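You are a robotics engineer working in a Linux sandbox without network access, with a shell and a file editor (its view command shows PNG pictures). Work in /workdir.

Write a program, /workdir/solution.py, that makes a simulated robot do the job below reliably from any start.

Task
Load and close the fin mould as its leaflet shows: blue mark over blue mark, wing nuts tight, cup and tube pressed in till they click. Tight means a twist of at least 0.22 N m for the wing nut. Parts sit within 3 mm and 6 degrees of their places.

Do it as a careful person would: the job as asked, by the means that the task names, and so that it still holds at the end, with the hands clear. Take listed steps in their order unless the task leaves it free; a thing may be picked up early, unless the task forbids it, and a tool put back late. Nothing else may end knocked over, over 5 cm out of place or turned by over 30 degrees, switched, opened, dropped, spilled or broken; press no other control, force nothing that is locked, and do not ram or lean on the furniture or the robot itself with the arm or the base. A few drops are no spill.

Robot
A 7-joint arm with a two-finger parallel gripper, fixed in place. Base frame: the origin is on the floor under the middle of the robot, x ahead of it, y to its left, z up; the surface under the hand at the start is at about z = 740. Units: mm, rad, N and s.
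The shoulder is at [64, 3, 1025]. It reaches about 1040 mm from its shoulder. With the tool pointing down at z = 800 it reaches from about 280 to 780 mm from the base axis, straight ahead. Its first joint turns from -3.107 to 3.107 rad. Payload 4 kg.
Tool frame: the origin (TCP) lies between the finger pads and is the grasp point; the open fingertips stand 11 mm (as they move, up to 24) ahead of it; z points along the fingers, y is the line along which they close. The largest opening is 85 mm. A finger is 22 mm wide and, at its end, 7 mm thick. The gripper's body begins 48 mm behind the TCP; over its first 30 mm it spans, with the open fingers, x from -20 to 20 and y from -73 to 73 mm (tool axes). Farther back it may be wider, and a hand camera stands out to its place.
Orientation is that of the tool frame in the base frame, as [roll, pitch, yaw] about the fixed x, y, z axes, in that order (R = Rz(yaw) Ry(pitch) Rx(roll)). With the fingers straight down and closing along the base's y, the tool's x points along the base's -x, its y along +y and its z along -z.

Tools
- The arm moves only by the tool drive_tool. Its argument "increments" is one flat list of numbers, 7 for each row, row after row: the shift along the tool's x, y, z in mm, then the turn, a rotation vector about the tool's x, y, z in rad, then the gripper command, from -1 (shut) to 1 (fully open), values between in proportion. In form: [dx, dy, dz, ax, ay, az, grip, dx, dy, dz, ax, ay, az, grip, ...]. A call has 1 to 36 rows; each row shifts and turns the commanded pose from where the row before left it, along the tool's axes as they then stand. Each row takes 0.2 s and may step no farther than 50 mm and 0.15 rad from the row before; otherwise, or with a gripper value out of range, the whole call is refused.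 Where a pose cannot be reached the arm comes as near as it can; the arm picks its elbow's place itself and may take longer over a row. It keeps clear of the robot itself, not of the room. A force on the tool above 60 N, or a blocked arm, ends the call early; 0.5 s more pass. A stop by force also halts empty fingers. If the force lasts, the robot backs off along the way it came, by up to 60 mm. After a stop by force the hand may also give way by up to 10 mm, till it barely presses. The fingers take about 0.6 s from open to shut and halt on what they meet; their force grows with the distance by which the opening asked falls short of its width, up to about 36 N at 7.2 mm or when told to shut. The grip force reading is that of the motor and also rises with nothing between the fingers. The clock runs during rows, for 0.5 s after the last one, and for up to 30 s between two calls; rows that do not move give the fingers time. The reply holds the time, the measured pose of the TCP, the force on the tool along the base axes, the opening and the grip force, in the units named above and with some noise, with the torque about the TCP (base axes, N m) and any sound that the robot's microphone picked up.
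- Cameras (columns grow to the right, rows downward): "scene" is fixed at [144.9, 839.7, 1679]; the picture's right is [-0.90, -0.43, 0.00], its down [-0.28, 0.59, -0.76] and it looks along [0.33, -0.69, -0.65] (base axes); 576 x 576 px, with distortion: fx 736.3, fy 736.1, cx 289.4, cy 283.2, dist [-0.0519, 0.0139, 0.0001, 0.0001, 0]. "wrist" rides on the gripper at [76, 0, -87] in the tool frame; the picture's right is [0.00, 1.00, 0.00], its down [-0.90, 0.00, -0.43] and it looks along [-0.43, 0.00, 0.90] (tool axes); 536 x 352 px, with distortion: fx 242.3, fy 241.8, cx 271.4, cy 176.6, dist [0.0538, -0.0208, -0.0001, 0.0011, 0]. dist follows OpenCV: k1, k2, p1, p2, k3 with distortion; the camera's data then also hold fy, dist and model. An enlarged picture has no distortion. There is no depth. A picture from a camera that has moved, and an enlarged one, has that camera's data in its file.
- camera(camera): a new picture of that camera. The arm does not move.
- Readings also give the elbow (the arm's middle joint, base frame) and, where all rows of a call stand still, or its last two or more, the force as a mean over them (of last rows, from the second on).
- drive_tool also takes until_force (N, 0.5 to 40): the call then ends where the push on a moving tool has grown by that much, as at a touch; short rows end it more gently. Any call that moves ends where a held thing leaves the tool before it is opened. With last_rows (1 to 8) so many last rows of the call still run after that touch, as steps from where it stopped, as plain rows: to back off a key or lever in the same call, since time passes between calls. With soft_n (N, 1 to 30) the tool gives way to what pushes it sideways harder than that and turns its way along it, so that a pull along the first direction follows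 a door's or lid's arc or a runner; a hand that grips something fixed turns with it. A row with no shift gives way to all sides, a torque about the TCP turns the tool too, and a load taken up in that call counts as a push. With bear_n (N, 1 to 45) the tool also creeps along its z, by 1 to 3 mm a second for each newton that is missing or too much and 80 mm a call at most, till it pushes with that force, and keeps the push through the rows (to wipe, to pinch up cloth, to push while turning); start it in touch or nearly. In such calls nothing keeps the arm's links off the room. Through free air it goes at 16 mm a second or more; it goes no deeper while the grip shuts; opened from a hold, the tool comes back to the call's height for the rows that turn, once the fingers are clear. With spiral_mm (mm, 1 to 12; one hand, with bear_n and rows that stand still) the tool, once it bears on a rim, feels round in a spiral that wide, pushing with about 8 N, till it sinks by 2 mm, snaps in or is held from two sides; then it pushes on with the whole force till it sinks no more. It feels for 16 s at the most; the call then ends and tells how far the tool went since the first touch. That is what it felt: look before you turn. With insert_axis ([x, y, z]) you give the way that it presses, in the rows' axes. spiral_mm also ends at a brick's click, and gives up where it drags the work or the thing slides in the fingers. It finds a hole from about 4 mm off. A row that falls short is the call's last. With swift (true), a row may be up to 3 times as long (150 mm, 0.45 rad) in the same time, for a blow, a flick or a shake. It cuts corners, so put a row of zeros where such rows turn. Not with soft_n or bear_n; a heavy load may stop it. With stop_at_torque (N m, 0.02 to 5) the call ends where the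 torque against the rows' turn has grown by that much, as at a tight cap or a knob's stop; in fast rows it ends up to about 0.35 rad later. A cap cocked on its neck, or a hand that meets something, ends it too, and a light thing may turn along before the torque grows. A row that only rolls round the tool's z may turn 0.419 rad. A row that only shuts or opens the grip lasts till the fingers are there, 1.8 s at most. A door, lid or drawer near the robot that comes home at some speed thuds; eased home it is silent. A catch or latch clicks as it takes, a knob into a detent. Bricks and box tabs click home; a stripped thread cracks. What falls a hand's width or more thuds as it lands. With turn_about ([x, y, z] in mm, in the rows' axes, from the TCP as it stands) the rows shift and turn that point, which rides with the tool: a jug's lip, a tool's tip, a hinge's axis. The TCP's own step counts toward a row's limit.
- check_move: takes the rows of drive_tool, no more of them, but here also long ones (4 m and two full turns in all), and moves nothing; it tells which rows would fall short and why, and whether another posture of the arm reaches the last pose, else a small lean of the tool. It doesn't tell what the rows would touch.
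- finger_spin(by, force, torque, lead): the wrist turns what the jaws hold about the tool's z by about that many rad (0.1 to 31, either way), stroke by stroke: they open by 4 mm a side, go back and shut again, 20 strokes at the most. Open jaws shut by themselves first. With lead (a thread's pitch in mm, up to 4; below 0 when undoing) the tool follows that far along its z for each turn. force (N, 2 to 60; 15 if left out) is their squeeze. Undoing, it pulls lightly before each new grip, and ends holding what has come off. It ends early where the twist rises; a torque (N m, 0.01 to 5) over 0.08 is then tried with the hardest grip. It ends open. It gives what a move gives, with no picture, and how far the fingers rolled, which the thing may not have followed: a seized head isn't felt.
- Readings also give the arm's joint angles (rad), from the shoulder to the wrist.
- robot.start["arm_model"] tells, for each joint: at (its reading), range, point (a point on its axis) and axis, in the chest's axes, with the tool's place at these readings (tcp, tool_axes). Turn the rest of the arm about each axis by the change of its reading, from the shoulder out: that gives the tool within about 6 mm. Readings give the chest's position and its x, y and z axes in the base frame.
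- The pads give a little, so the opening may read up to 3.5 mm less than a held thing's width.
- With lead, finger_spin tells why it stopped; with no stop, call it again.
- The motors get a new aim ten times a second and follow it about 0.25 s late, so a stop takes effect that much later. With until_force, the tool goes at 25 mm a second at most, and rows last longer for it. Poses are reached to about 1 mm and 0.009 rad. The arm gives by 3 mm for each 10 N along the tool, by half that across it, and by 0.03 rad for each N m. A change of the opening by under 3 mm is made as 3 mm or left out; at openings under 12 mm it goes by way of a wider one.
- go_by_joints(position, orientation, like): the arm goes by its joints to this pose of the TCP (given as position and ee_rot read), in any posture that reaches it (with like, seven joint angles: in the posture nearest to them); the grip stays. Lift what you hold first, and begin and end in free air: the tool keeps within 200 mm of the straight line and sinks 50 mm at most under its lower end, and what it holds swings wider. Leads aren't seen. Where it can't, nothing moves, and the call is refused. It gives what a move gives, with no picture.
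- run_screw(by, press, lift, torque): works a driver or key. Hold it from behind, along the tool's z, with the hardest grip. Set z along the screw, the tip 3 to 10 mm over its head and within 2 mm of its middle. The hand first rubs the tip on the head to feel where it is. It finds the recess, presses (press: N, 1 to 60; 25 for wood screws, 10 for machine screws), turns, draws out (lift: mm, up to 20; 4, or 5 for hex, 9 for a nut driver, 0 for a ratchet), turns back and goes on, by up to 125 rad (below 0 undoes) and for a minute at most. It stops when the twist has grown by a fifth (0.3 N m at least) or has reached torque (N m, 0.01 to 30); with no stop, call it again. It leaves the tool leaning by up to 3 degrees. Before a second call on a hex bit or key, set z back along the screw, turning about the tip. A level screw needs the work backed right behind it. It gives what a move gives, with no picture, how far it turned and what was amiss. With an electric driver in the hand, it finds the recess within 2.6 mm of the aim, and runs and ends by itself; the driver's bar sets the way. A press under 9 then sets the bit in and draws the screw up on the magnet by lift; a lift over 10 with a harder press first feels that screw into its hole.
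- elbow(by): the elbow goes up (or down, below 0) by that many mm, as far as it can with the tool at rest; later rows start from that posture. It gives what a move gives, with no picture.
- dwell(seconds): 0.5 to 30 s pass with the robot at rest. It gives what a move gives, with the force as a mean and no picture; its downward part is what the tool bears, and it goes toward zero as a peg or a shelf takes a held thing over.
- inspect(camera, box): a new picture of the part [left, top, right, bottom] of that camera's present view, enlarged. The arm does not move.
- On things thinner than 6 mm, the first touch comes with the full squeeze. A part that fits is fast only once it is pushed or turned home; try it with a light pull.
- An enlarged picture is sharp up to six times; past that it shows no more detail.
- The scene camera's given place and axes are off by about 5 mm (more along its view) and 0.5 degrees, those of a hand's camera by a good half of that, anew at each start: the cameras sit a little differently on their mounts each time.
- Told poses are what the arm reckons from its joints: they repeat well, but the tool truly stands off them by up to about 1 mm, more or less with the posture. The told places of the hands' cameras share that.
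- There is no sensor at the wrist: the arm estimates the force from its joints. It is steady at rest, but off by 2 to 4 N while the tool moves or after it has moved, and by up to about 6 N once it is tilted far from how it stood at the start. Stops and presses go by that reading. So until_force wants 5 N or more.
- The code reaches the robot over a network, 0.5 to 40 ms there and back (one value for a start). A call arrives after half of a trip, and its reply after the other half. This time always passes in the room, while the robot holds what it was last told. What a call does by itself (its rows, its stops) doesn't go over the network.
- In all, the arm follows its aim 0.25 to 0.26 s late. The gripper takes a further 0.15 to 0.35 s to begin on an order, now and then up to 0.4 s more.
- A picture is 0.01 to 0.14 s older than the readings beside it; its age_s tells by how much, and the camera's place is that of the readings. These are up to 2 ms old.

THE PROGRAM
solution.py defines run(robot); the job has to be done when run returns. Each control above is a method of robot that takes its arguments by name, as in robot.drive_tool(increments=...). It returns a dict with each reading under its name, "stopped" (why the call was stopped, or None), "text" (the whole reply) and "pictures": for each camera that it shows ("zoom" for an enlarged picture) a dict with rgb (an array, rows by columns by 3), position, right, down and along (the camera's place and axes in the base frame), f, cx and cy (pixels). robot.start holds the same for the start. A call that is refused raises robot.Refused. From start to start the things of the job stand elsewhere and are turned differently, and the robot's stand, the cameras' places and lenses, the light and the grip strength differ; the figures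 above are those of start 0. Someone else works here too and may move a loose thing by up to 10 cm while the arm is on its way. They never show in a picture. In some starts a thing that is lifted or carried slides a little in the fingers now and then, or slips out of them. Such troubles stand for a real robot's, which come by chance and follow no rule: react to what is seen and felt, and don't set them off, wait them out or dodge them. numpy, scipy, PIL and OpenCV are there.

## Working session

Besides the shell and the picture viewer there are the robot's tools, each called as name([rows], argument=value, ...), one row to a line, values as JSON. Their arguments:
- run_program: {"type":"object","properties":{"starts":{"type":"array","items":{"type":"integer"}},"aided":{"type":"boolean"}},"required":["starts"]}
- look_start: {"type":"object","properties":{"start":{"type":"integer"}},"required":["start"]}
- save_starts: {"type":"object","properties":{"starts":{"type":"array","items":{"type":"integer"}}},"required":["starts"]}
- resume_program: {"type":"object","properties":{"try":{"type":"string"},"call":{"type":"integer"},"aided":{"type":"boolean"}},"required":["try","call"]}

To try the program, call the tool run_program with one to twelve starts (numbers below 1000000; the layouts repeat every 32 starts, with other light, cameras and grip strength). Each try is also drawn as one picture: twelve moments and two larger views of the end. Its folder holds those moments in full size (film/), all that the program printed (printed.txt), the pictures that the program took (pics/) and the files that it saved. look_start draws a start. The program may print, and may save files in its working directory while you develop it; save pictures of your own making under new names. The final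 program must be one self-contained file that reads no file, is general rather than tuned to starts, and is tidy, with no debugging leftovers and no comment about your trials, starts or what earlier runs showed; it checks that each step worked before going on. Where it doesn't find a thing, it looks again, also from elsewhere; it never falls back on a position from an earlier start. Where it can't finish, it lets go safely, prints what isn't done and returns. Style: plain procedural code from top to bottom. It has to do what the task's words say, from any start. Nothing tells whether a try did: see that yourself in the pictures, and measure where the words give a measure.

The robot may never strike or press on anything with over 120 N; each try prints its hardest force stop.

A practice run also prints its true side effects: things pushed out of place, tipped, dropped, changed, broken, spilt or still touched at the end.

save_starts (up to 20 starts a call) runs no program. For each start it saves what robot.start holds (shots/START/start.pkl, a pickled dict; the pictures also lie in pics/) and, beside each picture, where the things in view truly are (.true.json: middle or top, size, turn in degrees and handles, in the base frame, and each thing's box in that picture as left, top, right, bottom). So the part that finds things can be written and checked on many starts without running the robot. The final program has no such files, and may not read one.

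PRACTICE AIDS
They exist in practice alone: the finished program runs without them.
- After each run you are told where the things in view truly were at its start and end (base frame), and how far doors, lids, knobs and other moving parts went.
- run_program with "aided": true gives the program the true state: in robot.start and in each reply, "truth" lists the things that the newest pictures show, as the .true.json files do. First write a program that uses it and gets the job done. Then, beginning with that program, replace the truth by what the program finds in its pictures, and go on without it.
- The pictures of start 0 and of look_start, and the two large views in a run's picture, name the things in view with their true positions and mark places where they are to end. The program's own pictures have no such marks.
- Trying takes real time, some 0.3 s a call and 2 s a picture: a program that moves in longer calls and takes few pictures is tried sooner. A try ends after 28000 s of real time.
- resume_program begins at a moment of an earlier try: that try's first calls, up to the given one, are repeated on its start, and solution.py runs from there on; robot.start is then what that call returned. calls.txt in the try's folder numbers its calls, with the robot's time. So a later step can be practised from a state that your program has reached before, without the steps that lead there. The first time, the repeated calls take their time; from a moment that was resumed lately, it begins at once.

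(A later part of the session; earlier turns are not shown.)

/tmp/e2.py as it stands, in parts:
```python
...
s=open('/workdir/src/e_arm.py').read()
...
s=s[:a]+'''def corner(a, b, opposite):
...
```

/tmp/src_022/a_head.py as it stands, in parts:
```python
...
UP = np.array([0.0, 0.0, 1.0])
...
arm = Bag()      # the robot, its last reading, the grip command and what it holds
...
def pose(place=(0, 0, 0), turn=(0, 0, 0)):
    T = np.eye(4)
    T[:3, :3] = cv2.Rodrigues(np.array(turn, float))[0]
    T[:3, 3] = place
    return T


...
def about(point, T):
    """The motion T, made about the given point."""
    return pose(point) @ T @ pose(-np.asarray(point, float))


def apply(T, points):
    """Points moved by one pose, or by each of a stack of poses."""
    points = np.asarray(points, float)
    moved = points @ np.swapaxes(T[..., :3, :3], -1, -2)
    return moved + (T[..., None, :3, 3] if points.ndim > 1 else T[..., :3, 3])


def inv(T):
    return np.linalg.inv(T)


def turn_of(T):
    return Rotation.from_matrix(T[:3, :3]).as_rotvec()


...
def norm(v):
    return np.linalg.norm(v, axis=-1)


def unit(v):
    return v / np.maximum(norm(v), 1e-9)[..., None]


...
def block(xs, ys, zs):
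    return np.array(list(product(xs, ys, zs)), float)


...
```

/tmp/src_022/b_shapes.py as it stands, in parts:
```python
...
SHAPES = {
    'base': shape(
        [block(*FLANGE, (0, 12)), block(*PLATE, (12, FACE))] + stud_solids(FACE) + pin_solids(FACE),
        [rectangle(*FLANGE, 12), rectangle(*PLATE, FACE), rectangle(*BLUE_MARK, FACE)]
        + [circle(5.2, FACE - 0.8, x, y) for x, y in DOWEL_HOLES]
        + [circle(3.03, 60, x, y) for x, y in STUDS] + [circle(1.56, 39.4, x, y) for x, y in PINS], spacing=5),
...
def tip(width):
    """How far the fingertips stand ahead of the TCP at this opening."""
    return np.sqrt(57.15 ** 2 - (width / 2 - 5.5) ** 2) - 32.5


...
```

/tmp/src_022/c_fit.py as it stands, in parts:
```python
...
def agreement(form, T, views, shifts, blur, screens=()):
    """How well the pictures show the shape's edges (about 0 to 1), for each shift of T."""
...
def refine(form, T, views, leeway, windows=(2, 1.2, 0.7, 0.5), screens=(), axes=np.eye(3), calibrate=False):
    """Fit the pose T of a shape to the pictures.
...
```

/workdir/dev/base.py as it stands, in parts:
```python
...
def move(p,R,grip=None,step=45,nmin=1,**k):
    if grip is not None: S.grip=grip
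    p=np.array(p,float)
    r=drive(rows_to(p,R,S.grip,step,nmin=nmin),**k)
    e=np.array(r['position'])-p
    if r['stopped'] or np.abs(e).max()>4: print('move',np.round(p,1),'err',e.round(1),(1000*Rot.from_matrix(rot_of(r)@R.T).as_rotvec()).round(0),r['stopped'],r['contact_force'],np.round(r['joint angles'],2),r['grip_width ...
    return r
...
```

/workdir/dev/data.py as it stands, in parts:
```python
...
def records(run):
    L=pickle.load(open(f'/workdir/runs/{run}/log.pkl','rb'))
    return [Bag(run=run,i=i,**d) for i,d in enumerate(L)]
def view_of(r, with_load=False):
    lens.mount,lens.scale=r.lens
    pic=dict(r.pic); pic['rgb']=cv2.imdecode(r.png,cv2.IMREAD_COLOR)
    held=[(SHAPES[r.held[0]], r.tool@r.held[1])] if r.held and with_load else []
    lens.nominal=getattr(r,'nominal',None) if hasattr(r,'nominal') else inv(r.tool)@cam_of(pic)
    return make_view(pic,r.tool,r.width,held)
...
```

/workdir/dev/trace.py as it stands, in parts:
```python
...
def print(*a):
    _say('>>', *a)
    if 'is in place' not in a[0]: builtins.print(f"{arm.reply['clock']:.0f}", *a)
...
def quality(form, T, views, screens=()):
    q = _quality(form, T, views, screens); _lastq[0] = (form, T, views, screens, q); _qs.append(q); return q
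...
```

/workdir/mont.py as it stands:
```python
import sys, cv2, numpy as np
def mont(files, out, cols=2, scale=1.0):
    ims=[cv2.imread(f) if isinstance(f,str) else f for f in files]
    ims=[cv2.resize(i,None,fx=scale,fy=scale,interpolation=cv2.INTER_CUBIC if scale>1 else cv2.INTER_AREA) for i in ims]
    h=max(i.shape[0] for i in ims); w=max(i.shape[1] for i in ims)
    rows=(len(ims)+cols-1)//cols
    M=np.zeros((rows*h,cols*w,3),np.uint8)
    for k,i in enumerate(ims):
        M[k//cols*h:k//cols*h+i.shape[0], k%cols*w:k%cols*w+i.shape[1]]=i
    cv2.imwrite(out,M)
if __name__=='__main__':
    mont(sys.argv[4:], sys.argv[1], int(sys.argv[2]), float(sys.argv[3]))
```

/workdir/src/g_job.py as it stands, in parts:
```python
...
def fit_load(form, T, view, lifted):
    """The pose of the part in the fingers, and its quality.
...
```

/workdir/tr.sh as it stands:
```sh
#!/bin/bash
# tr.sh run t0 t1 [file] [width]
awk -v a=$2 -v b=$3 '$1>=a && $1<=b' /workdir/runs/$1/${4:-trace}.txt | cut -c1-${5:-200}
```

```bash
cd /workdir && ./tr.sh 025_start12 225 300 trace 230; ./tr.sh 025_start12 245 290 detail 190; python3 mont.py v/a.png 4 0.75 runs/025_start12/o03[3-9]* runs/025_start12/o04[0-3]*
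```

```text
 225.1 aim(bush,0,0) -> None 
 226.5   lower(18.62,6) -> True [515.3,113.0,812.9 h27 t0.2] F[-1.2, 0.1, 1.9] Tz-0.03 w14.0 q[0.2 0.7 0.4]
 228.0   lower(14.12,12) -> False [513.9,112.1,799.3 h27 t0.1] F[-3.6, -1.6, 4.4] Tz-0.06 w14.0 q[0.2 0.7 0.4]
 228.0 sink(bush) -> True left -1.1
 234.0   fit_mould(..,..) -> True [526.4,64.5,740.0 h-93 t0.0] q0.84 n289 #29
 234.0 find_in_seat(bush) -> [514.9,112.7,765.8 h-93 t0.4] dz 0.3 proud 0.3 q0.80 n85 #30
 234.0 >> The bush is in place.
 234.0 plan_move(core[491.9,-248.5,740.0 h38 t0.0],..,False,0) -> way(c0.46 w56 o70 pick[513.9,-231.2,769.5 h38 t0.0] place[526.2,83.5,795.0 h-93 t0.0]) 
 237.3   recheck(core[491.9,-248.5,740.0 h38 t0.0],..,6) -> None q0.87 n121 #31
 245.1   measure_load() -> None [-28.25   0.25  29.48] z[-0. -0. -1.] x[ 1. -0. -0.] w55.5 q0.83 n86 #32
 246.3 take(core[491.9,-248.5,740.0 h38 t0.0],way(c0.46 w56 o70 pick[513.9,-231.2,769.5 h38 t0.0] place[526.2,83.5,795.0 h-93 t0.0]),..) -> None [513.9,-231.1,783.2 h38 t0.2] F[1.1, 0.9, -0.3] Tz0.02 w55.5 q[0.1 0.8 1.2]
 252.7   measure_load() -> None [-32.06   0.17  23.47] z[-0. -0. -1.] x[ 1. -0. -0.] w54.8 q0.55 n83 #33
 252.7   fit_mould(..) -> True [526.2,65.0,740.0 h-92 t0.0] q0.80 n116 #34
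 253.8   measure_load() -> None [-28.59   0.58  31.7 ] z[-0. -0. -1.] x[ 1.  0. -0.] w54.8 q0.42 n87 #35
 253.8   fit_mould(..) -> True [526.6,68.7,740.0 h-93 t0.0] q0.76 n122 #36
 255.9   measure_load() -> None [-34.46   0.47  24.93] z[ 0.08  0.   -1.  ] x[1.   0.01 0.08] w54.8 q0.58 n85 #37
 255.9   fit_mould(..) -> True [526.4,65.2,740.0 h-92 t0.0] q0.79 n114 #38
 260.9 aim(core,0,0) -> None 
 262.1   lower(20.73,6) -> True [527.1,79.4,810.8 h-92 t4.5] F[-1.1, -1.6, 2.0] Tz-0.03 w54.8 q[ 0.8  0.9 -1.3]
 263.4   lower(19.33,12) -> True [526.5,80.0,810.9 h-92 t4.5] F[-0.4, -1.7, 1.4] Tz0.02 w54.8 q[ 0.8  0.9 -1.3]
 263.4 sink(core) -> False left 17.8
 264.5   measure_load() -> None [-28.41  -0.21  29.48] z[-0. -0. -1.] x[ 1. -0. -0.] w54.8 q0.31 n86 #39
 264.5   fit_mould(..) -> True [526.4,65.1,740.0 h-93 t0.0] q0.74 n105 #40
 266.7     measure_load FAILED q0.27 n87 #41
 266.7 >> At the core: the core is not seen in the fingers
 268.5   !! out of reach, approached as far as the arm can: row 1 [526.2,83.2,822.2 h-93 t0.6] F[1.0, 0.8, 0.1] Tz-0.08 w54.8 q[ 0.3  0.8 -1.5]
 280.3   unwind() -> None 
 285.7 >> While putting back: the arm fell short of a pose
 286.7 lower(51.10,6) -> True [514.6,-230.7,791.3 h38 t0.3] F[-0.8, 0.2, 0.8] Tz-0.14 w54.5 q[0.2 0.8 1.3]
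 294.5 unwind() -> None 
 245.1 take/jaws [514.0,-230.7,769.4 h38 t0.2] F[-1.2, 1.1, -0.7] Tz0.01 w55.5 q[0.1 0.7 1.2] g27.1 
 246.3 take/glide [513.9,-231.1,783.2 h38 t0.2] F[1.1, 0.9, -0.3] Tz0.02 w55.5 q[0.1 0.8 1.2] g27.3 
 252.7 travel [525.8,83.3,820.9 h-92 t0.3] F[0.4, 1.0, 0.0] Tz0.03 w54.8 q[ 0.7  0.9 -1.2] g24.4 
 253.8 aim/travel [525.8,79.7,816.1 h-93 t0.3] F[0.4, 0.1, 0.5] Tz-0.03 w54.8 q[ 0.7  0.9 -1.2] g24.9 
 255.9 aim/travel [526.5,87.2,824.4 h-93 t0.1] F[-1.4, -1.3, 0.2] Tz-0.01 w54.8 q[ 0.8  0.9 -1.2] g24.7 
 257.3 aim/travel [527.5,80.0,820.5 h-92 t4.3] F[-2.2, 0.8, 0.6] Tz0.0 w54.8 q[ 0.8  0.9 -1.3] g24.5 
 258.2 aim/settle/glide [526.6,79.5,814.2 h-92 t4.4] F[-2.2, -0.1, 5.2] Tz0.22 w54.8 q[ 0.8  0.9 -1.3] g25.1 
 259.1 aim/settle/glide [527.1,79.3,813.8 h-92 t4.4] F[-2.4, -0.8, 5.9] Tz0.22 w54.8 q[ 0.8  0.9 -1.3] g25.0 
 260.0 aim/settle/glide [526.6,79.3,813.4 h-92 t4.2] F[-2.4, -1.2, 6.7] Tz0.25 w54.8 q[ 0.8  0.9 -1.3] g24.7 
 260.9 aim/settle/glide [526.9,79.4,813.1 h-92 t4.5] F[-2.4, -2.0, 7.7] Tz0.08 w54.8 q[ 0.8  0.9 -1.3] g24.6 
 262.1 sink/lower/glide [527.1,79.4,810.8 h-92 t4.5] F[-1.1, -1.6, 2.0] Tz-0.03 w54.8 q[ 0.8  0.9 -1.3] g24.5 stopped in row 3: the force on the tool changed by as much a
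 263.4 sink/lower/glide [526.5,80.0,810.9 h-92 t4.5] F[-0.4, -1.7, 1.4] Tz0.02 w54.8 q[ 0.8  0.9 -1.3] g24.1 stopped in row 4: the force on the tool changed by as much a
 264.5 glide [526.6,80.6,819.2 h-92 t4.9] F[0.7, 0.4, -0.8] Tz-0.06 w54.8 q[ 0.8  0.9 -1.3] g24.4 
 266.7 aim/travel [526.2,83.3,822.3 h-93 t0.1] F[0.3, -0.2, -0.1] Tz0.07 w54.8 q[ 0.8  0.9 -1.2] g24.6 
 268.5 clear_hand/put_down/travel [526.2,83.2,822.2 h-93 t0.6] F[1.0, 0.8, 0.1] Tz-0.08 w54.8 q[ 0.3  0.8 -1.5] g24.9 
 275.1 clear_hand/put_down/travel [510.3,-228.9,789.9 h39 t0.5] F[-10.1, 3.9, 12.9] Tz0.38 w55.2 q[-0.3  0.8  0.9] g26.2 
 276.9 clear_hand/put_down/travel/unwind/glide [514.2,-228.6,934.0 h38 t0.1] F[-1.9, -0.3, 1.9] Tz-0.19 w54.8 q[-0.3  1.1  1. ] g25.4 
 277.9 clear_hand/put_down/travel/unwind/glide [514.2,-228.7,934.3 h38 t0.1] F[-1.8, -0.3, 2.0] Tz-0.2 w54.8 q[-0.3  1.1  1. ] g25.0 
 280.3 clear_hand/put_down/travel/unwind [520.3,0.4,1000.9 h90 t0.2] F[0.8, -0.3, 1.3] Tz-0.08 w54.8 q[-0.   1.2  1.6] g25.0 
 285.7 clear_hand/put_down/travel [515.4,-231.3,791.1 h38 t0.3] F[-3.6, 1.5, 16.3] Tz-0.07 w54.5 q[0.2 0.8 1.3] g24.3 
 286.7 clear_hand/lower/glide [514.6,-230.7,791.3 h38 t0.3] F[-0.8, 0.2, 0.8] Tz-0.14 w54.5 q[0.2 0.8 1.3] g23.8 stopped in row 3: the force on the tool changed by as much a
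 287.8 clear_hand/let_go/jaws [514.6,-230.1,791.0 h38 t0.4] F[0.1, 0.0, 0.1] Tz-0.12 w63.2 q[0.2 0.8 1.3] g0.0 
 289.1 clear_hand/let_go/glide [514.3,-229.9,820.9 h38 t0.3] F[-1.2, -0.3, -0.9] Tz0.02 w63.2 q[0.2 0.8 1.3] g0.0 
```

View /workdir/v/a.png

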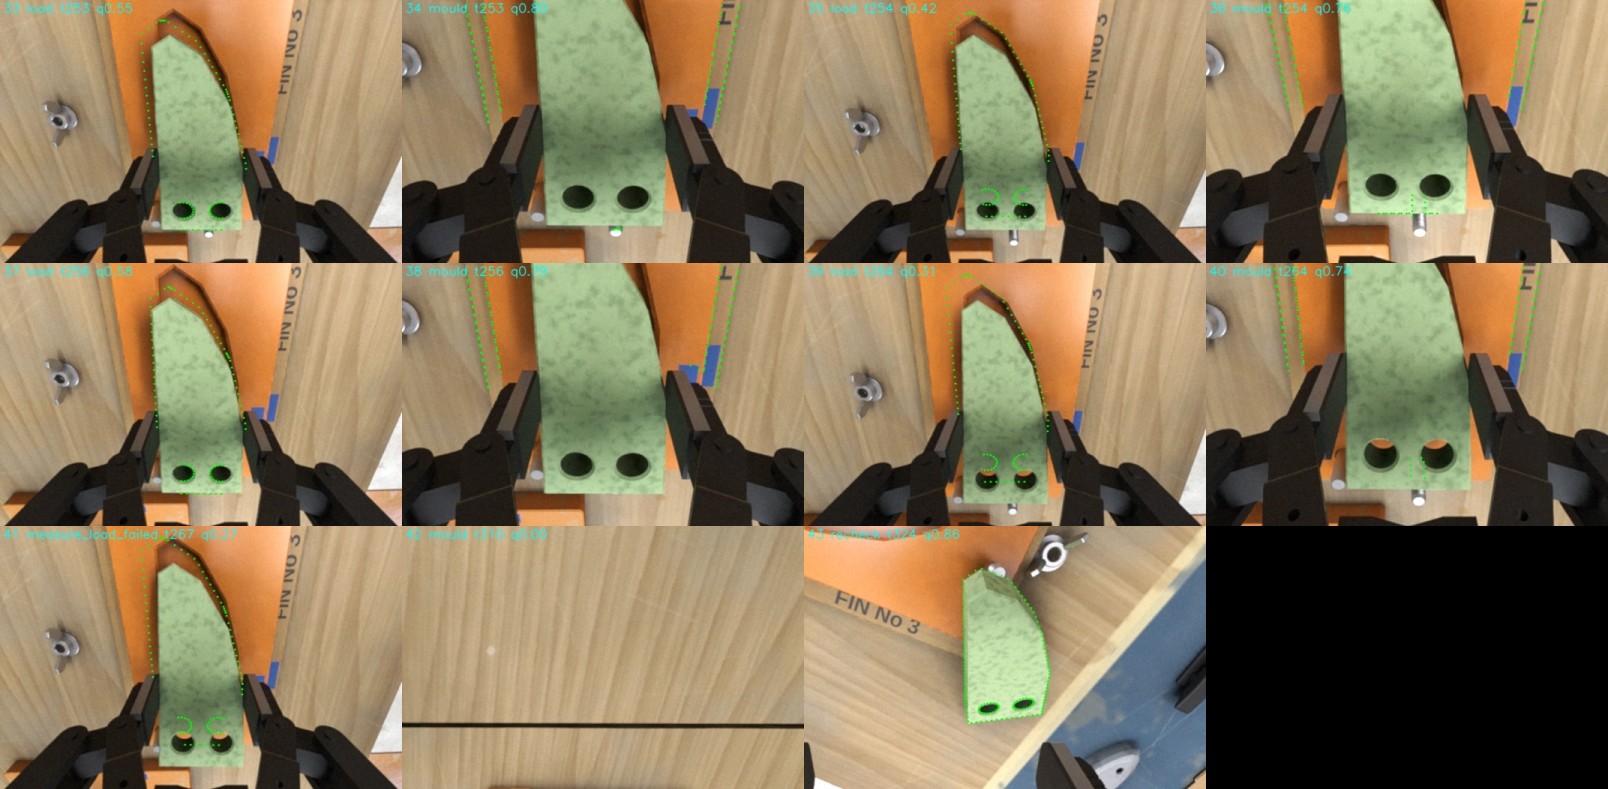

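```bash
cd /workdir && ls dev; for f in dev/t37.py dev/t38.py dev/t39.py; do echo "== $f"; cat $f; done; grep -l fit_load dev/*.py
```

```text
b1.py
b2.py
base.py
cal.pkl
collect.py
data.py
drops.py
e1.py
e2.py
e3.py
e4.py
e5.py
e6.py
e7.py
ld.py
modeA.py
modeB.py
modeC.py
mount0.npy
off.py
sub.py
t1.py
t10.py
t11.py
t12.py
t2.py
t20.py
t21.py
t22.py
t23.py
t24.py
t25.py
t26.py
t3.py
t30.py
t31.py
t32.py
t33.py
t34.py
t35.py
t36.py
t37.py
t38.py
t39.py
t4.py
t40.py
t41.py
t5.py
t6.py
t7.py
t8.py
t9.py
trace.py
v1.py
v2.py
v3.py
vis0.py
== dev/t37.py
exec(open('/workdir/dev/data.py').read())
# replay close-up rechecks of fallen parts
world.leaflet=[];world.obstacles=[]
for run in sys.argv[1].split(','):
    R=records(run)
    for i,r in enumerate(R):
        if not(r.tag.endswith('examine/look_twice') and i and R[i-1].tag==r.tag): continue
        views=[view_of(R[i-1]),view_of(r)]
        world.mould=r.mould; world.done=[Bag(kind=k,seat=s) for k,s in r.done]; world.loose=[Bag(kind=k,T=T) for k,T in r.loose]
        th=min(world.loose,key=lambda t:sum(norm(project(v,apply(t.T,SHAPES[t.kind].middle))-v.size/2) for v in views)+999*(t.kind=='block'))
        form=SHAPES[th.kind]; middle,screens=apply(th.T,form.middle),around(th.T,form,th)
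        angles=np.linspace(-.5,.5,7) if th.kind=='nut' or not upright(th.T) else [0]
        guesses=[raised(about(middle,spin(a))@th.T,z) for a in angles for z in (0,-3,3)]
        _,T=best_fit(th.kind,guesses,views,6,.75,screens,3)
        line=''
        if i+1<len(R) and R[i+1].tag.endswith('take'):
            views.append(view_of(R[i+1])); _,T2=best_fit(th.kind,[T],views,1.5,.75,screens); line=f' hover {[round(quality(form,T2,[v],screens),2) for v in views]} fill {filling(th.kind,T2,views[2:]):.2f}'
        t=true_centre(r,th.kind,middle) if r.truth else None
        print(run[4:],r.i,th.kind,sh(T),'q',[round(quality(form,T,[v],screens),2) for v in views[:2]],f'fill {filling(th.kind,T,views[:2]):.2f}','err',(apply(T,form.middle)-t['centre']).round(1) if t else None,t and t['tilt'],line,flush=True)
== dev/t38.py
exec(open('/workdir/dev/data.py').read())
# find_in_seat on seats that are still empty
world.leaflet=[];world.obstacles=[]; res={}
for run in sys.argv[1].split(','):
    R=records(run); steps=leaflet_steps()
    for i,r in enumerate(R):
        if not(r.tag.endswith('find_in_seat/look_twice') and i and R[i-1].tag==r.tag): continue
        views=[view_of(R[i-1]),view_of(r)]; k=len(r.done)
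        for j in range(k+1,min(10,k+5)):
            step=steps[j]
            if (j>5)!=(k>=5): continue
            world.mould=r.mould; world.done=steps[:k+1]; world.loose=[]
            form=SHAPES[step.kind]; middle=apply(world.mould@step.seat,form.middle)
            if not all(within(v,project(v,middle),40) for v in views): continue
            look_twice=lambda *a: views; qs=[]; _q=quality
            seat=world.mould@step.seat; screens=around(seat,form)
            ways=turns(18,full=np.pi) if step.kind=='nut' else turns(1)
            guesses=[raised(seat@way,z) for way in ways for z in np.arange(0,step.depth+1,2)]
            windows=(3,2,1.2,.7,.5) if form.radius>50 else (2,1.2,.7,.5)
            fits=[refine(form,T,views,(1,1,2,.03,.03,.1),windows,screens) for T in slide_search(form,guesses,views,1,1,screens)[:3]]
            res.setdefault(step.kind,[]).append(round(float(max(quality(form,T,views,screens) for T in fits)),2))
for k,v in res.items(): print('empty',k,len(v),sorted(v)[::-1][:8])
== dev/t39.py
import sys; A=sys.argv; sys.argv=A[:1]
exec(open('/workdir/dev/t31.py').read())
# ranking of fallen candidates near a true place: t39.py run i kind x,y
run,i,kind=A[1],int(A[2]),A[3]; p=np.array(eval(A[4]))
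restore(run,i); views=S[i]; world.leaflet=find_leaflet(views); form=SHAPES[kind]
for g,ways in enumerate(LOOKS[kind].rests):
    for q,T in search(kind,views,ways,slack=1):
        if norm(apply(T,form.middle)[:2]-p)<25: print(g,sh(T),apply(T,form.middle).round(1),f'q{q:.2f} fill{filling(kind,T,views):.2f} first{quality(form,T,S[0]):.2f} low{apply(T,form.corners)[:,2].min():.1f}')
dev/t23.py
dev/t35.py
```

```bash
cd /workdir && cat dev/data.py; cat dev/t35.py; ls runs/*/log.pkl | wc -l; du -sh runs
```

```text
exec(open('/workdir/dev/off.py').read())
NAMES = dict(dowel='steel dowel', bush='brass bush', core='green fin core', top='mould top', nut='wing nut', cup='red pouring cup', tube='white vent tube')
def records(run):
    L=pickle.load(open(f'/workdir/runs/{run}/log.pkl','rb'))
    return [Bag(run=run,i=i,**d) for i,d in enumerate(L)]
def view_of(r, with_load=False):
    lens.mount,lens.scale=r.lens
    pic=dict(r.pic); pic['rgb']=cv2.imdecode(r.png,cv2.IMREAD_COLOR)
    held=[(SHAPES[r.held[0]], r.tool@r.held[1])] if r.held and with_load else []
    lens.nominal=getattr(r,'nominal',None) if hasattr(r,'nominal') else inv(r.tool)@cam_of(pic)
    return make_view(pic,r.tool,r.width,held)
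def true_centre(r,kind,near):
    c=[t for t in r.truth if t['name']==NAMES.get(kind,kind)]
    if not c: return None
    return min(c,key=lambda t:norm(np.array(t['centre'])-near))
RUNS=[f'015_start{s}' for s in (0,1,2,6,9,18)]
def save(im,name): cv2.imwrite(f'/workdir/v/{name}.png',im); return f'/workdir/v/{name}.png'
def label(im,text): cv2.putText(im,text,(4,16),0,.55,(255,255,0),1,cv2.LINE_AA); return im
def grid(ims,cols,name,k=1):
    h=max(i.shape[0] for i in ims); w=max(i.shape[1] for i in ims)
    ims=[cv2.copyMakeBorder(i,0,h-i.shape[0],0,w-i.shape[1],0) for i in ims]
    ims+= [np.zeros_like(ims[0])]*(-len(ims)%cols)
    g=np.vstack([np.hstack(ims[i:i+cols]) for i in range(0,len(ims),cols)])
    return save(cv2.resize(g,None,fx=k,fy=k,interpolation=cv2.INTER_AREA),name)
exec(open('/workdir/dev/data.py').read())
def tones_for(w,mode):
    @lru_cache(30)
    def f(view):
        rgb=cv2.GaussianBlur(view.rgb.astype(np.float32),(0,0),1.0)
        im=cv2.transform(rgb,OPPONENT); light=(cv2.blur(im[...,0],(61,61))+20)[...,None]
        out=im/light
        if mode: out[...,1:]=im[...,1:]/(im[...,:1]+25)
        out[...,1:]*=w
        return out
    return f
V=[tones_for(*x) for x in [(1,0),(1.5,1),(2.2,1)]]
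res={}
world.leaflet=[];world.obstacles=[]
for run in ['015_start0','015_start2','015_start9','018_start1','018_start18','018_start9','019_start4','019_start5','019_start6','019_start7']:
    for r in records(run):
        v=None; row=[]
        world.mould=r.mould; world.done=[Bag(kind=k,seat=s) for k,s in r.done]; world.loose=[Bag(kind=k,T=T) for k,T in r.loose]
        for tones in V:
            edge_field.cache_clear()
            if r.tag.endswith('/take'):
                v=v or view_of(r); th=min(world.loose,key=lambda t:norm(apply(t.T,SHAPES[t.kind].middle)[:2]-r.tool[:2,3])+99*(t.kind=='block')); form=SHAPES[th.kind]
                q,T=best_fit(th.kind,[th.T],[v],4.5,.75,around(th.T,form,th)); key=th.kind+('' if upright(T) else ' lying')+' hover'
                q0=best_fit(th.kind,[pose((25,25,0))@th.T],[v],6,.75,[])[0]
            elif r.tag.endswith('measure_load'):
                v=v or view_of(r); arm.tool,arm.width=r.tool,r.width; form=SHAPES[r.held[0]]
                q,T=fit_load(form,r.tool@r.held[1],v,False); key=r.held[0]+' held'; q0=0
            elif r.tag.endswith('check_mould'):
                v=v or view_of(r,True); world.mould=r.mould; fit_mould([v]); T=world.mould; q=quality(SHAPES[mould_kind()],T,[v],seated()); key=mould_kind(); q0=0
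            else: break
            row.append((q,q0,*T[:3,3]))
        if row and row[0][0]>.25: res.setdefault(key,[]).append(row)
for k in sorted(res):
    a=np.array(res[k]); print(f'{k:18} n{len(a):3}',' | '.join(f'q {np.median(a[:,j,0]):.2f} min {a[:,j,0].min():.2f} false {a[:,j,1].max():.2f} d {np.mean(norm(a[:,j,2:]-a[:,0,2:])):.2f}' for j in range(3)))
71
12G	runs
```

```bash
cd /workdir && cat dev/off.py; cat > dev/t42.py <<'EOF'
exec(open('/workdir/dev/data.py').read())
import time
# wide search for the load: t42.py run t0 t1
run=sys.argv[1]; t0,t1=float(sys.argv[2]),float(sys.argv[3])
R=records(run); gripped=None; ims=[]
for i,r in enumerate(R):
    if not r.tag.endswith('measure_load') or not t0<=r.clock<=t1: continue
    v=view_of(r); arm.tool,arm.width=r.tool,r.width; form=SHAPES[r.held[0]]
    if 'take' in r.tag:
        q,T=fit_load(form,r.tool@r.held[1],v,False); gripped=inv(r.tool)@T; print(r.clock,'grasp',round(q,2),gripped[:3,3]); continue
    T0=r.tool@gripped; closing=r.tool[:3,1]; across=unit(np.cross(closing,UP)); axes=np.array([across,closing,np.cross(closing,across)])
    slides=block(np.arange(-21,21.1,1.5),[-1,0,1],np.arange(-9,21.1,1.5)); pads=apply(arm.tool,(0,0,tip(arm.width)-6)); fits=[]
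    for angle in np.arange(-1.2,1.21,.04):
        sw=about(pads,pose(turn=closing*angle))@T0; s=agreement(form,sw,[v],slides@axes,.9); fits.append((s.max(),angle,slides[s.argmax()],pose(slides[s.argmax()]@axes)@sw))
    fits.sort(key=lambda f:-f[0])
    for f in fits[:3]:
        T=refine(form,f[3],[v],(2,.5,2,.004,.05,.02),(2,1.5,1,.7,.5),axes=axes); H=inv(r.tool)@T
        print(r.clock,f'  s{f[0]:.2f} a{f[1]:.2f}',f[2],f'q{quality(form,T,[v]):.2f}',H[:3,3],H[:3,2])
EOF
python3 dev/t42.py 025_start12 240 270
```

```text
import glob, pickle, sys, time
sys.path.insert(0,'/workdir')
from mont import mont
for f in sorted(glob.glob('/workdir/src/*.py')): exec(compile(open(f).read(),f,'exec'))
np.set_printoptions(suppress=True, linewidth=200, precision=3)
lens.mount=np.eye(4); lens.scale=1.0
def cam_of(pic):
    C=np.eye(4); C[:3]=np.stack([pic[k] for k in ('right','down','along','position')],1); return C
def tool_of(r):
    T=np.eye(4); T[:3,:3]=Rotation.from_euler('xyz',r['ee_rot']).as_matrix(); T[:3,3]=r['position']; return T
def load(run):
    L=pickle.load(open(f'/workdir/runs/{run}/log.pkl','rb')); D={}
    for tag,r,last in L:
        c=list(r['pictures'].values())[0]
        D[tag]=make_view(c,tool_of(last),last['grip_width']); D[tag].last=last
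    return D
def truth(s): return pickle.load(open(f'/workdir/runs/012_start{s}/truth.pkl','rb'))
def draw(view,parts,screens=(),k=2,im=None,col=(0,255,0)):
    if im is None: im=cv2.resize(np.ascontiguousarray(view.rgb[:,:,::-1]).astype(np.uint8),None,fx=k,fy=k,interpolation=cv2.INTER_CUBIC)
    for form,T in parts:
        P,N=edges(form,T,view,[*screens,*(p for p in parts if p[1] is not T)])
        if len(P)==0: continue
        for u in (project(view,P)+.5)*k-.5: cv2.circle(im,(int(round(u[0]*16)),int(round(u[1]*16))),16,col,-1,cv2.LINE_AA,4)
    return im
I4=np.eye(4)
STARTS=(1,3,4,6,9,14)
def scans(run):
    S,m,s=pickle.load(open(f'/workdir/runs/{run}/scans.pkl','rb')); lens.mount,lens.scale=m,s; out=[]
    for scan_ in S:
        vs=[]
        for d in scan_:
            T=d['told']; pic=dict(rgb=d['rgb'],right=T[:3,0],down=T[:3,1],along=T[:3,2],position=T[:3,3],f=d['f'],cx=d['centre'][0],cy=d['centre'][1])
            lens.nominal=inv(d['tool'])@T; vs.append(make_view(pic,d['tool'],85))
        out.append(vs)
    return out
def sh(v): return f"[{v[0,3]:.0f},{v[1,3]:.0f},{v[2,3]:.0f} h{np.degrees(bearing(v[:3,0])):.0f} z{np.degrees(bearing(v[:3,2])):.0f} t{np.degrees(np.arccos(np.clip(v[2,2],-1,1))):.0f}]"
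245.1 grasp 0.83 [-28.251   0.254  29.477]
252.7   s0.83 a-0.08 [10.5  1.   3. ] q0.83 [-38.799   0.529  28.735] [ 0.028 -0.    -1.   ]
252.7   s0.82 a-0.12 [10.5  1.   3. ] q0.83 [-38.879   0.516  28.768] [ 0.034  0.    -0.999]
252.7   s0.81 a-0.04 [10.5  1.   1.5] q0.83 [-38.723   0.524  28.714] [ 0.02 -0.   -1.  ]
253.8   s0.83 a-0.08 [10.5  1.   1.5] q0.82 [-38.58    0.502  28.585] [ 0.021  0.    -1.   ]
253.8   s0.81 a-0.12 [10.5  1.   3. ] q0.82 [-38.779   0.562  28.689] [ 0.033  0.    -0.999]
253.8   s0.81 a-0.04 [10.5  1.   1.5] q0.81 [-38.508   0.499  28.573] [ 0.015 -0.    -1.   ]
255.9   s0.83 a-0.08 [10.5  1.   1.5] q0.83 [-38.82    0.464  28.755] [ 0.027  0.    -1.   ]
255.9   s0.82 a-0.12 [10.5  1.   3. ] q0.83 [-38.93    0.461  28.788] [ 0.037  0.    -0.999]
255.9   s0.82 a-0.16 [9. 0. 3.] q0.81 [-39.226   0.298  28.89 ] [ 0.076 -0.    -0.997]
264.5   s0.81 a-0.40 [7.5 0.  3. ] q0.77 [-38.383   0.289  18.884] [ 0.361 -0.002 -0.933]
264.5   s0.81 a-0.32 [9. 0. 3.] q0.80 [-39.523   0.26   20.528] [ 0.303  0.    -0.953]
264.5   s0.81 a-0.36 [9. 0. 3.] q0.79 [-39.118   0.247  19.909] [ 0.328 -0.    -0.945]
266.7   s0.81 a-0.28 [9.  0.  1.5] q0.80 [-39.893   0.321  21.232] [ 0.267  0.002 -0.964]
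266.7   s0.81 a-0.32 [9.  0.  1.5] q0.79 [-39.596   0.328  20.655] [ 0.292  0.001 -0.957]
266.7   s0.80 a-0.40 [7.5 0.  1.5] q0.77 [-38.533   0.322  18.929] [ 0.351 -0.002 -0.937]
```

```bash
cd /workdir && cat > dev/t43.py <<'EOF'
exec(open('/workdir/dev/data.py').read())
import os
def wide(form,T0,v):
    closing=arm.tool[:3,1]; across=unit(np.cross(closing,UP)); axes=np.array([across,closing,np.cross(closing,across)])
    slides=block(np.arange(-18,18.1,1.5),[0],np.arange(-9,18.1,1.5)); pads=apply(arm.tool,(0,0,tip(arm.width)-6)); fits=[]
    for angle in np.arange(-1.2,1.21,.08):
        sw=about(pads,pose(turn=closing*angle))@T0; s=agreement(form,sw,[v],slides@axes,.9)-.004*norm(slides)-.08*abs(angle); fits.append((s.max(),angle,slides[s.argmax()],pose(slides[s.argmax()]@axes)@sw))
    fits.sort(key=lambda f:-f[0]); out=[]
    for f in fits[:3]:
        T=refine(form,f[3],[v],(2,.5,2,.004,.05,.02),(2,1.5,1,.7,.5),axes=axes); out.append((quality(form,T,[v]),f[1],f[2],T))
    return max(out,key=lambda f:f[0])
runs=sorted(os.path.basename(os.path.dirname(p)) for p in glob.glob('/workdir/runs/*/log.pkl'))
runs=[r for r in runs if int(r[:3])>=19][int(sys.argv[1])::2]
n=0
for run in runs:
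    try: R=records(run)
    except Exception as e: print(run,e); continue
    gripped=None
    for i,r in enumerate(R):
        if not r.tag.endswith('measure_load'): continue
        v=view_of(r); arm.tool,arm.width=r.tool,r.width; form=SHAPES[r.held[0]]
        if 'take' in r.tag:
            q0,T=fit_load(form,r.tool@r.held[1],v,False); gripped=inv(r.tool)@T; w0=r.width; continue
        if gripped is None: continue
        n+=1
        q,T=fit_load(form,r.tool@gripped,v,True); H=inv(r.tool)@T
        pads=np.array([0,0,tip(r.width)-6]); move=lambda H: (apply(H@inv(gripped),pads)-pads).round(1); sw=lambda H: round(turn_of(H@inv(gripped))[1],2)
        if q<q0-.13 or norm(move(H))>3.5 or abs(sw(H))>.1:
            qw,a,s,Tw=wide(form,r.tool@gripped,v); Hw=inv(r.tool)@Tw
            print(run,i,r.clock,r.held[0],f'tilt{np.degrees(np.arccos(-r.tool[2,2])):.0f} w{w0}->{r.width} q0 {q0:.2f} narrow {q:.2f}',move(H),sw(H),f'wide {qw:.2f}',move(Hw),sw(Hw),'<<<' if qw>q+.08 else '',flush=True)
print('n',n)
EOF
(OMP_NUM_THREADS=1 python3 dev/t43.py 0 > v/t43_0.txt 2>&1 &) ; OMP_NUM_THREADS=1 timeout 570 python3 dev/t43.py 1 > v/t43_1.txt 2>&1; sleep 5; cat v/t43_0.txt v/t43_1.txt | sort | cut -c1-170
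```

```text
020_start12 70 867.4 cup tilt45 w32.0->32.0 q0 0.77 narrow 0.58 [0. 0. 0.] 0.0 wide 0.63 [ 0.6  0.1 -1.1] 0.04 
020_start12 91 1027.7 tube tilt52 w12.8->12.8 q0 0.69 narrow 0.68 [-3.   0.1  2.2] 0.0 wide 0.76 [-2.3  0.1  4.2] 0.25 <<<
020_start13 20 139.9 core tilt1 w55.6->55.3 q0 0.83 narrow 0.84 [ 4.   0.3 -0.1] 0.07 wide 0.85 [ 3.9 -0.   0.3] 0.08 
020_start13 22 142.1 core tilt4 w55.6->55.3 q0 0.83 narrow 0.61 [3.1 0.4 0.4] 0.01 wide 0.83 [ 3.9 -0.1  0.3] 0.08 <<<
020_start13 24 152.7 core tilt4 w55.6->54.7 q0 0.83 narrow 0.32 [ 1.2 -0.  -0.1] 0.0 wide 0.84 [ 7.6 -0.   0.5] 0.14 <<<
020_start13 26 154.9 core tilt8 w55.6->54.7 q0 0.83 narrow 0.63 [5.6 0.2 3.8] 0.12 wide 0.83 [ 7.6 -0.   0.6] 0.15 <<<
022_start16 102 1247.2 tube tilt45 w12.7->12.5 q0 0.64 narrow 0.77 [-1.8  0.  -1.8] 0.13 wide 0.84 [-3.6  0.   3.8] 0.24 
022_start16 104 1248.8 tube tilt37 w12.7->12.5 q0 0.64 narrow 0.77 [-2.   0.  -1.5] 0.13 wide 0.83 [-3.2  0.4 -0.1] 0.11 
022_start16 106 1258.3 tube tilt37 w12.7->12.5 q0 0.64 narrow 0.78 [-1.9  0.1 -1.4] 0.13 wide 0.83 [-3.7  0.2  1.6] 0.12 
022_start16 108 1260.3 tube tilt37 w12.7->12.5 q0 0.64 narrow 0.85 [-2.   0.1 -1.6] 0.13 wide 0.84 [-3.1  0.2  0.7] 0.13 
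022_start16 110 1269.7 tube tilt37 w12.7->12.5 q0 0.64 narrow 0.85 [-1.9  0.1 -1.5] 0.13 wide 0.78 [-0.5  0.1 -1.1] 0.23 
022_start16 112 1271.7 tube tilt38 w12.7->12.5 q0 0.64 narrow 0.85 [-1.9  0.1 -1.5] 0.13 wide 0.83 [-4.2  0.1  5.2] 0.24 
022_start16 114 1281.5 tube tilt38 w12.7->12.5 q0 0.64 narrow 0.85 [-1.9  0.1 -1.5] 0.13 wide 0.83 [-4.2  0.1  5.2] 0.24 
022_start16 116 1290.9 tube tilt37 w12.7->12.5 q0 0.64 narrow 0.84 [-1.9  0.1 -1.5] 0.12 wide 0.78 [-1.6  0.1 -0.9] 0.16 
022_start16 118 1292.9 tube tilt37 w12.7->12.5 q0 0.64 narrow 0.85 [-1.9  0.1 -1.5] 0.13 wide 0.81 [-3.4  0.1  4.1] 0.24 
022_start16 120 1302.5 tube tilt37 w12.7->12.5 q0 0.64 narrow 0.85 [-1.5  0.1 -1.2] 0.13 wide 0.81 [-4.1 -0.2  2.4] 0.11 
022_start16 122 1304.5 tube tilt38 w12.7->12.5 q0 0.64 narrow 0.85 [-1.5  0.  -1.2] 0.13 wide 0.78 [-1.3  0.1 -0.7] 0.16 
022_start16 124 1313.8 tube tilt38 w12.7->12.5 q0 0.64 narrow 0.86 [-1.5  0.1 -1.1] 0.13 wide 0.78 [-0.6  0.1  0.2] 0.24 
022_start16 126 1315.8 tube tilt38 w12.7->12.5 q0 0.64 narrow 0.85 [-1.5  0.1 -1.2] 0.13 wide 0.78 [-0.6  0.1  0.2] 0.24 
022_start16 128 1325.5 tube tilt38 w12.7->12.5 q0 0.64 narrow 0.85 [-1.4  0.1 -1.1] 0.13 wide 0.78 [-0.7  0.1 -1.3] 0.16 
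022_start16 130 1368.0 tube tilt52 w12.7->12.5 q0 0.64 narrow 0.70 [-4.2  0.2 -3.2] 0.17 wide 0.80 [-4.4  0.5 -2.4] 0.22 <<<
022_start16 137 1445.1 tube tilt45 w12.7->12.7 q0 0.60 narrow 0.84 [ 0.4 -0.2  0.4] 0.13 wide 0.82 [-0.7 -0.2  1.9] 0.12 
022_start3 128 1264.3 tube tilt45 w12.8->12.8 q0 0.57 narrow 0.77 [ 0.6 -0.2  0.7] 0.13 wide 0.85 [ 1.  -0.3  0.5] 0.17 
022_start7 86 971.6 tube tilt0 w12.8->12.8 q0 0.62 narrow 0.48 [ 0.5 -0.2  1.5] -0.0 wide 0.58 [-10.3  -0.1  15.3] 0.09 <<<
022_start7 90 982.7 tube tilt1 w12.8->12.8 q0 0.62 narrow 0.47 [ 0.4 -0.1  1.5] -0.0 wide 0.58 [-11.6  -0.2  16.9] 0.1 <<<
023_start11 125 1200.7 tube tilt1 w12.4->12.4 q0 0.67 narrow 0.53 [0.4 0.2 1.5] -0.0 wide 0.60 [-9.2 -0.  13.6] 0.08 
023_start11 127 1209.6 tube tilt0 w12.4->12.4 q0 0.67 narrow 0.54 [0.4 0.1 1.5] -0.0 wide 0.55 [0.2 0.2 1.7] -0.02 
023_start11 131 1220.6 tube tilt0 w12.4->12.4 q0 0.67 narrow 0.51 [0.4 0.2 1.5] -0.0 wide 0.59 [-4.9 -0.   8.8] 0.12 <<<
023_start11 135 1231.8 tube tilt1 w12.4->12.4 q0 0.67 narrow 0.54 [0.4 0.2 1.5] -0.0 wide 0.61 [-5.5  0.2  9.1] 0.03 
023_start3 103 1148.1 tube tilt0 w12.5->12.5 q0 0.70 narrow 0.55 [0.4 0.1 1.5] -0.0 wide 0.62 [-10.4   0.2  15.1] 0.09 
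024_start13 22 177.8 core tilt22 w55.6->55.3 q0 0.84 narrow 0.71 [-0.6 -0.2  0.6] -0.07 wide 0.85 [-3.1  0.1  1.2] -0.01 <<<
024_start13 24 179.1 core tilt19 w55.6->55.3 q0 0.84 narrow 0.70 [-1.1 -0.1  0.7] -0.05 wide 0.83 [-3.1  0.1  1.2] -0.02 <<<
024_start13 26 189.6 core tilt20 w55.6->55.3 q0 0.84 narrow 0.75 [-0.6 -0.2  1. ] -0.16 wide 0.85 [-2.8  0.   1.2] -0.12 <<<
024_start13 28 191.8 core tilt13 w55.6->55.3 q0 0.84 narrow 0.77 [-0.9 -0.2  1.1] -0.16 wide 0.85 [-2.8 -0.   1.3] -0.12 
024_start13 60 463.1 nut tilt48 w41.9->41.6 q0 0.67 narrow 0.53 [-0.4  0.5 -0.4] 0.0 wide 0.59 [-2.3  0.5  1.7] 0.15 
024_start5 112 1192.2 tube tilt0 w12.8->12.8 q0 0.67 narrow 0.49 [-0.  -0.1  1.5] -0.0 wide 0.55 [-4.1  0.   5.9] 0.03 
024_start5 114 1201.8 tube tilt0 w12.8->12.8 q0 0.67 narrow 0.50 [-0.7 -0.   1.5] 0.0 wide 0.53 [-3.3  0.1  5.7] 0.07 
024_start5 116 1203.8 tube tilt1 w12.8->12.8 q0 0.67 narrow 0.51 [-0.4  0.1  0.7] 0.0 wide 0.57 [-4.1  0.   5.8] 0.03 
025_start12 140 1381.2 tube tilt0 w12.8->12.5 q0 0.57 narrow 0.53 [-0.1 -0.   9. ] 0.0 wide 0.69 [-6.8 -0.2 16.7] -0.02 <<<
025_start12 41 252.7 core tilt0 w55.5->54.8 q0 0.83 narrow 0.55 [-3.8 -0.1 -6. ] -0.0 wide 0.83 [-10.    0.5   0.2] -0.03 <<<
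025_start12 43 253.8 core tilt0 w55.5->54.8 q0 0.83 narrow 0.42 [-0.3  0.4  2.2] -0.0 wide 0.82 [-9.9  0.5  0.1] -0.03 <<<
025_start12 45 255.9 core tilt0 w55.5->54.8 q0 0.83 narrow 0.58 [-5.1  0.6 -2.2] -0.08 wide 0.83 [-10.1   0.5   0.3] -0.03 <<<
025_start12 47 264.5 core tilt5 w55.5->54.8 q0 0.83 narrow 0.31 [-0.2 -0.5 -0. ] 0.0 wide 0.80 [-8.   0.1  0.5] -0.31 <<<
025_start12 49 266.7 core tilt0 w55.5->54.8 q0 0.83 narrow 0.27 [-0.3 -1.4  0. ] 0.0 wide 0.80 [-8.9  0.4 -0.2] -0.25 <<<
025_start12 60 398.0 core tilt1 w55.5->55.2 q0 0.78 narrow 0.79 [ 3.9 -0.   1.4] 0.0 wide 0.84 [ 5.4  0.2 -0.7] 0.02 
025_start12 62 400.0 core tilt0 w55.5->55.2 q0 0.78 narrow 0.83 [4.7 0.1 0.6] 0.01 wide 0.84 [ 5.2  0.  -0.2] 0.03 
025_start13 16 103.2 dowel tilt0 w10.1->9.5 q0 0.66 narrow 0.62 [ 0.3 -0.1  3.8] 0.0 wide 0.62 [-1.  -0.   5.4] 0.01 
025_start13 18 105.3 dowel tilt0 w10.1->9.5 q0 0.66 narrow 0.60 [ 0.3 -0.1  3.8] 0.0 wide 0.59 [ 7.7 -0.1 -2.8] 0.15 
025_start13 32 176.4 bush tilt0 w14.0->13.1 q0 0.78 narrow 0.78 [-0.3  0.1  3.7] 0.0 wide 0.77 [0.5 0.1 2.6] 0.04 
025_start13 34 178.4 bush tilt1 w14.0->13.1 q0 0.78 narrow 0.78 [-0.3  0.1  3.7] 0.0 wide 0.77 [0.5 0.1 2.5] 0.04 
025_start14 72 696.2 cup tilt44 w32.0->32.0 q0 0.72 narrow 0.49 [-0.3  0.5 -0.7] 0.0 wide 0.57 [-2.7  0.1  2.9] 0.01 
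025_start14 74 731.6 cup tilt57 w32.0->30.4 q0 0.72 narrow 0.77 [-2.4 -0.2 -1. ] 0.3 wide 0.83 [-2.9 -0.  -0.4] 0.32 
025_start3 10 74.3 dowel tilt0 w9.9->9.9 q0 0.63 narrow 0.49 [ 0.5  0.  -0.7] -0.0 wide 0.46 [11.6 -0.5 16.6] -0.47 
025_start6 78 728.3 cup tilt38 w31.8->31.8 q0 0.77 narrow 0.58 [-0.2  0.   0.1] 0.0 wide 0.57 [-5.8 -0.   4.3] 0.17 
n 212
n 230
```

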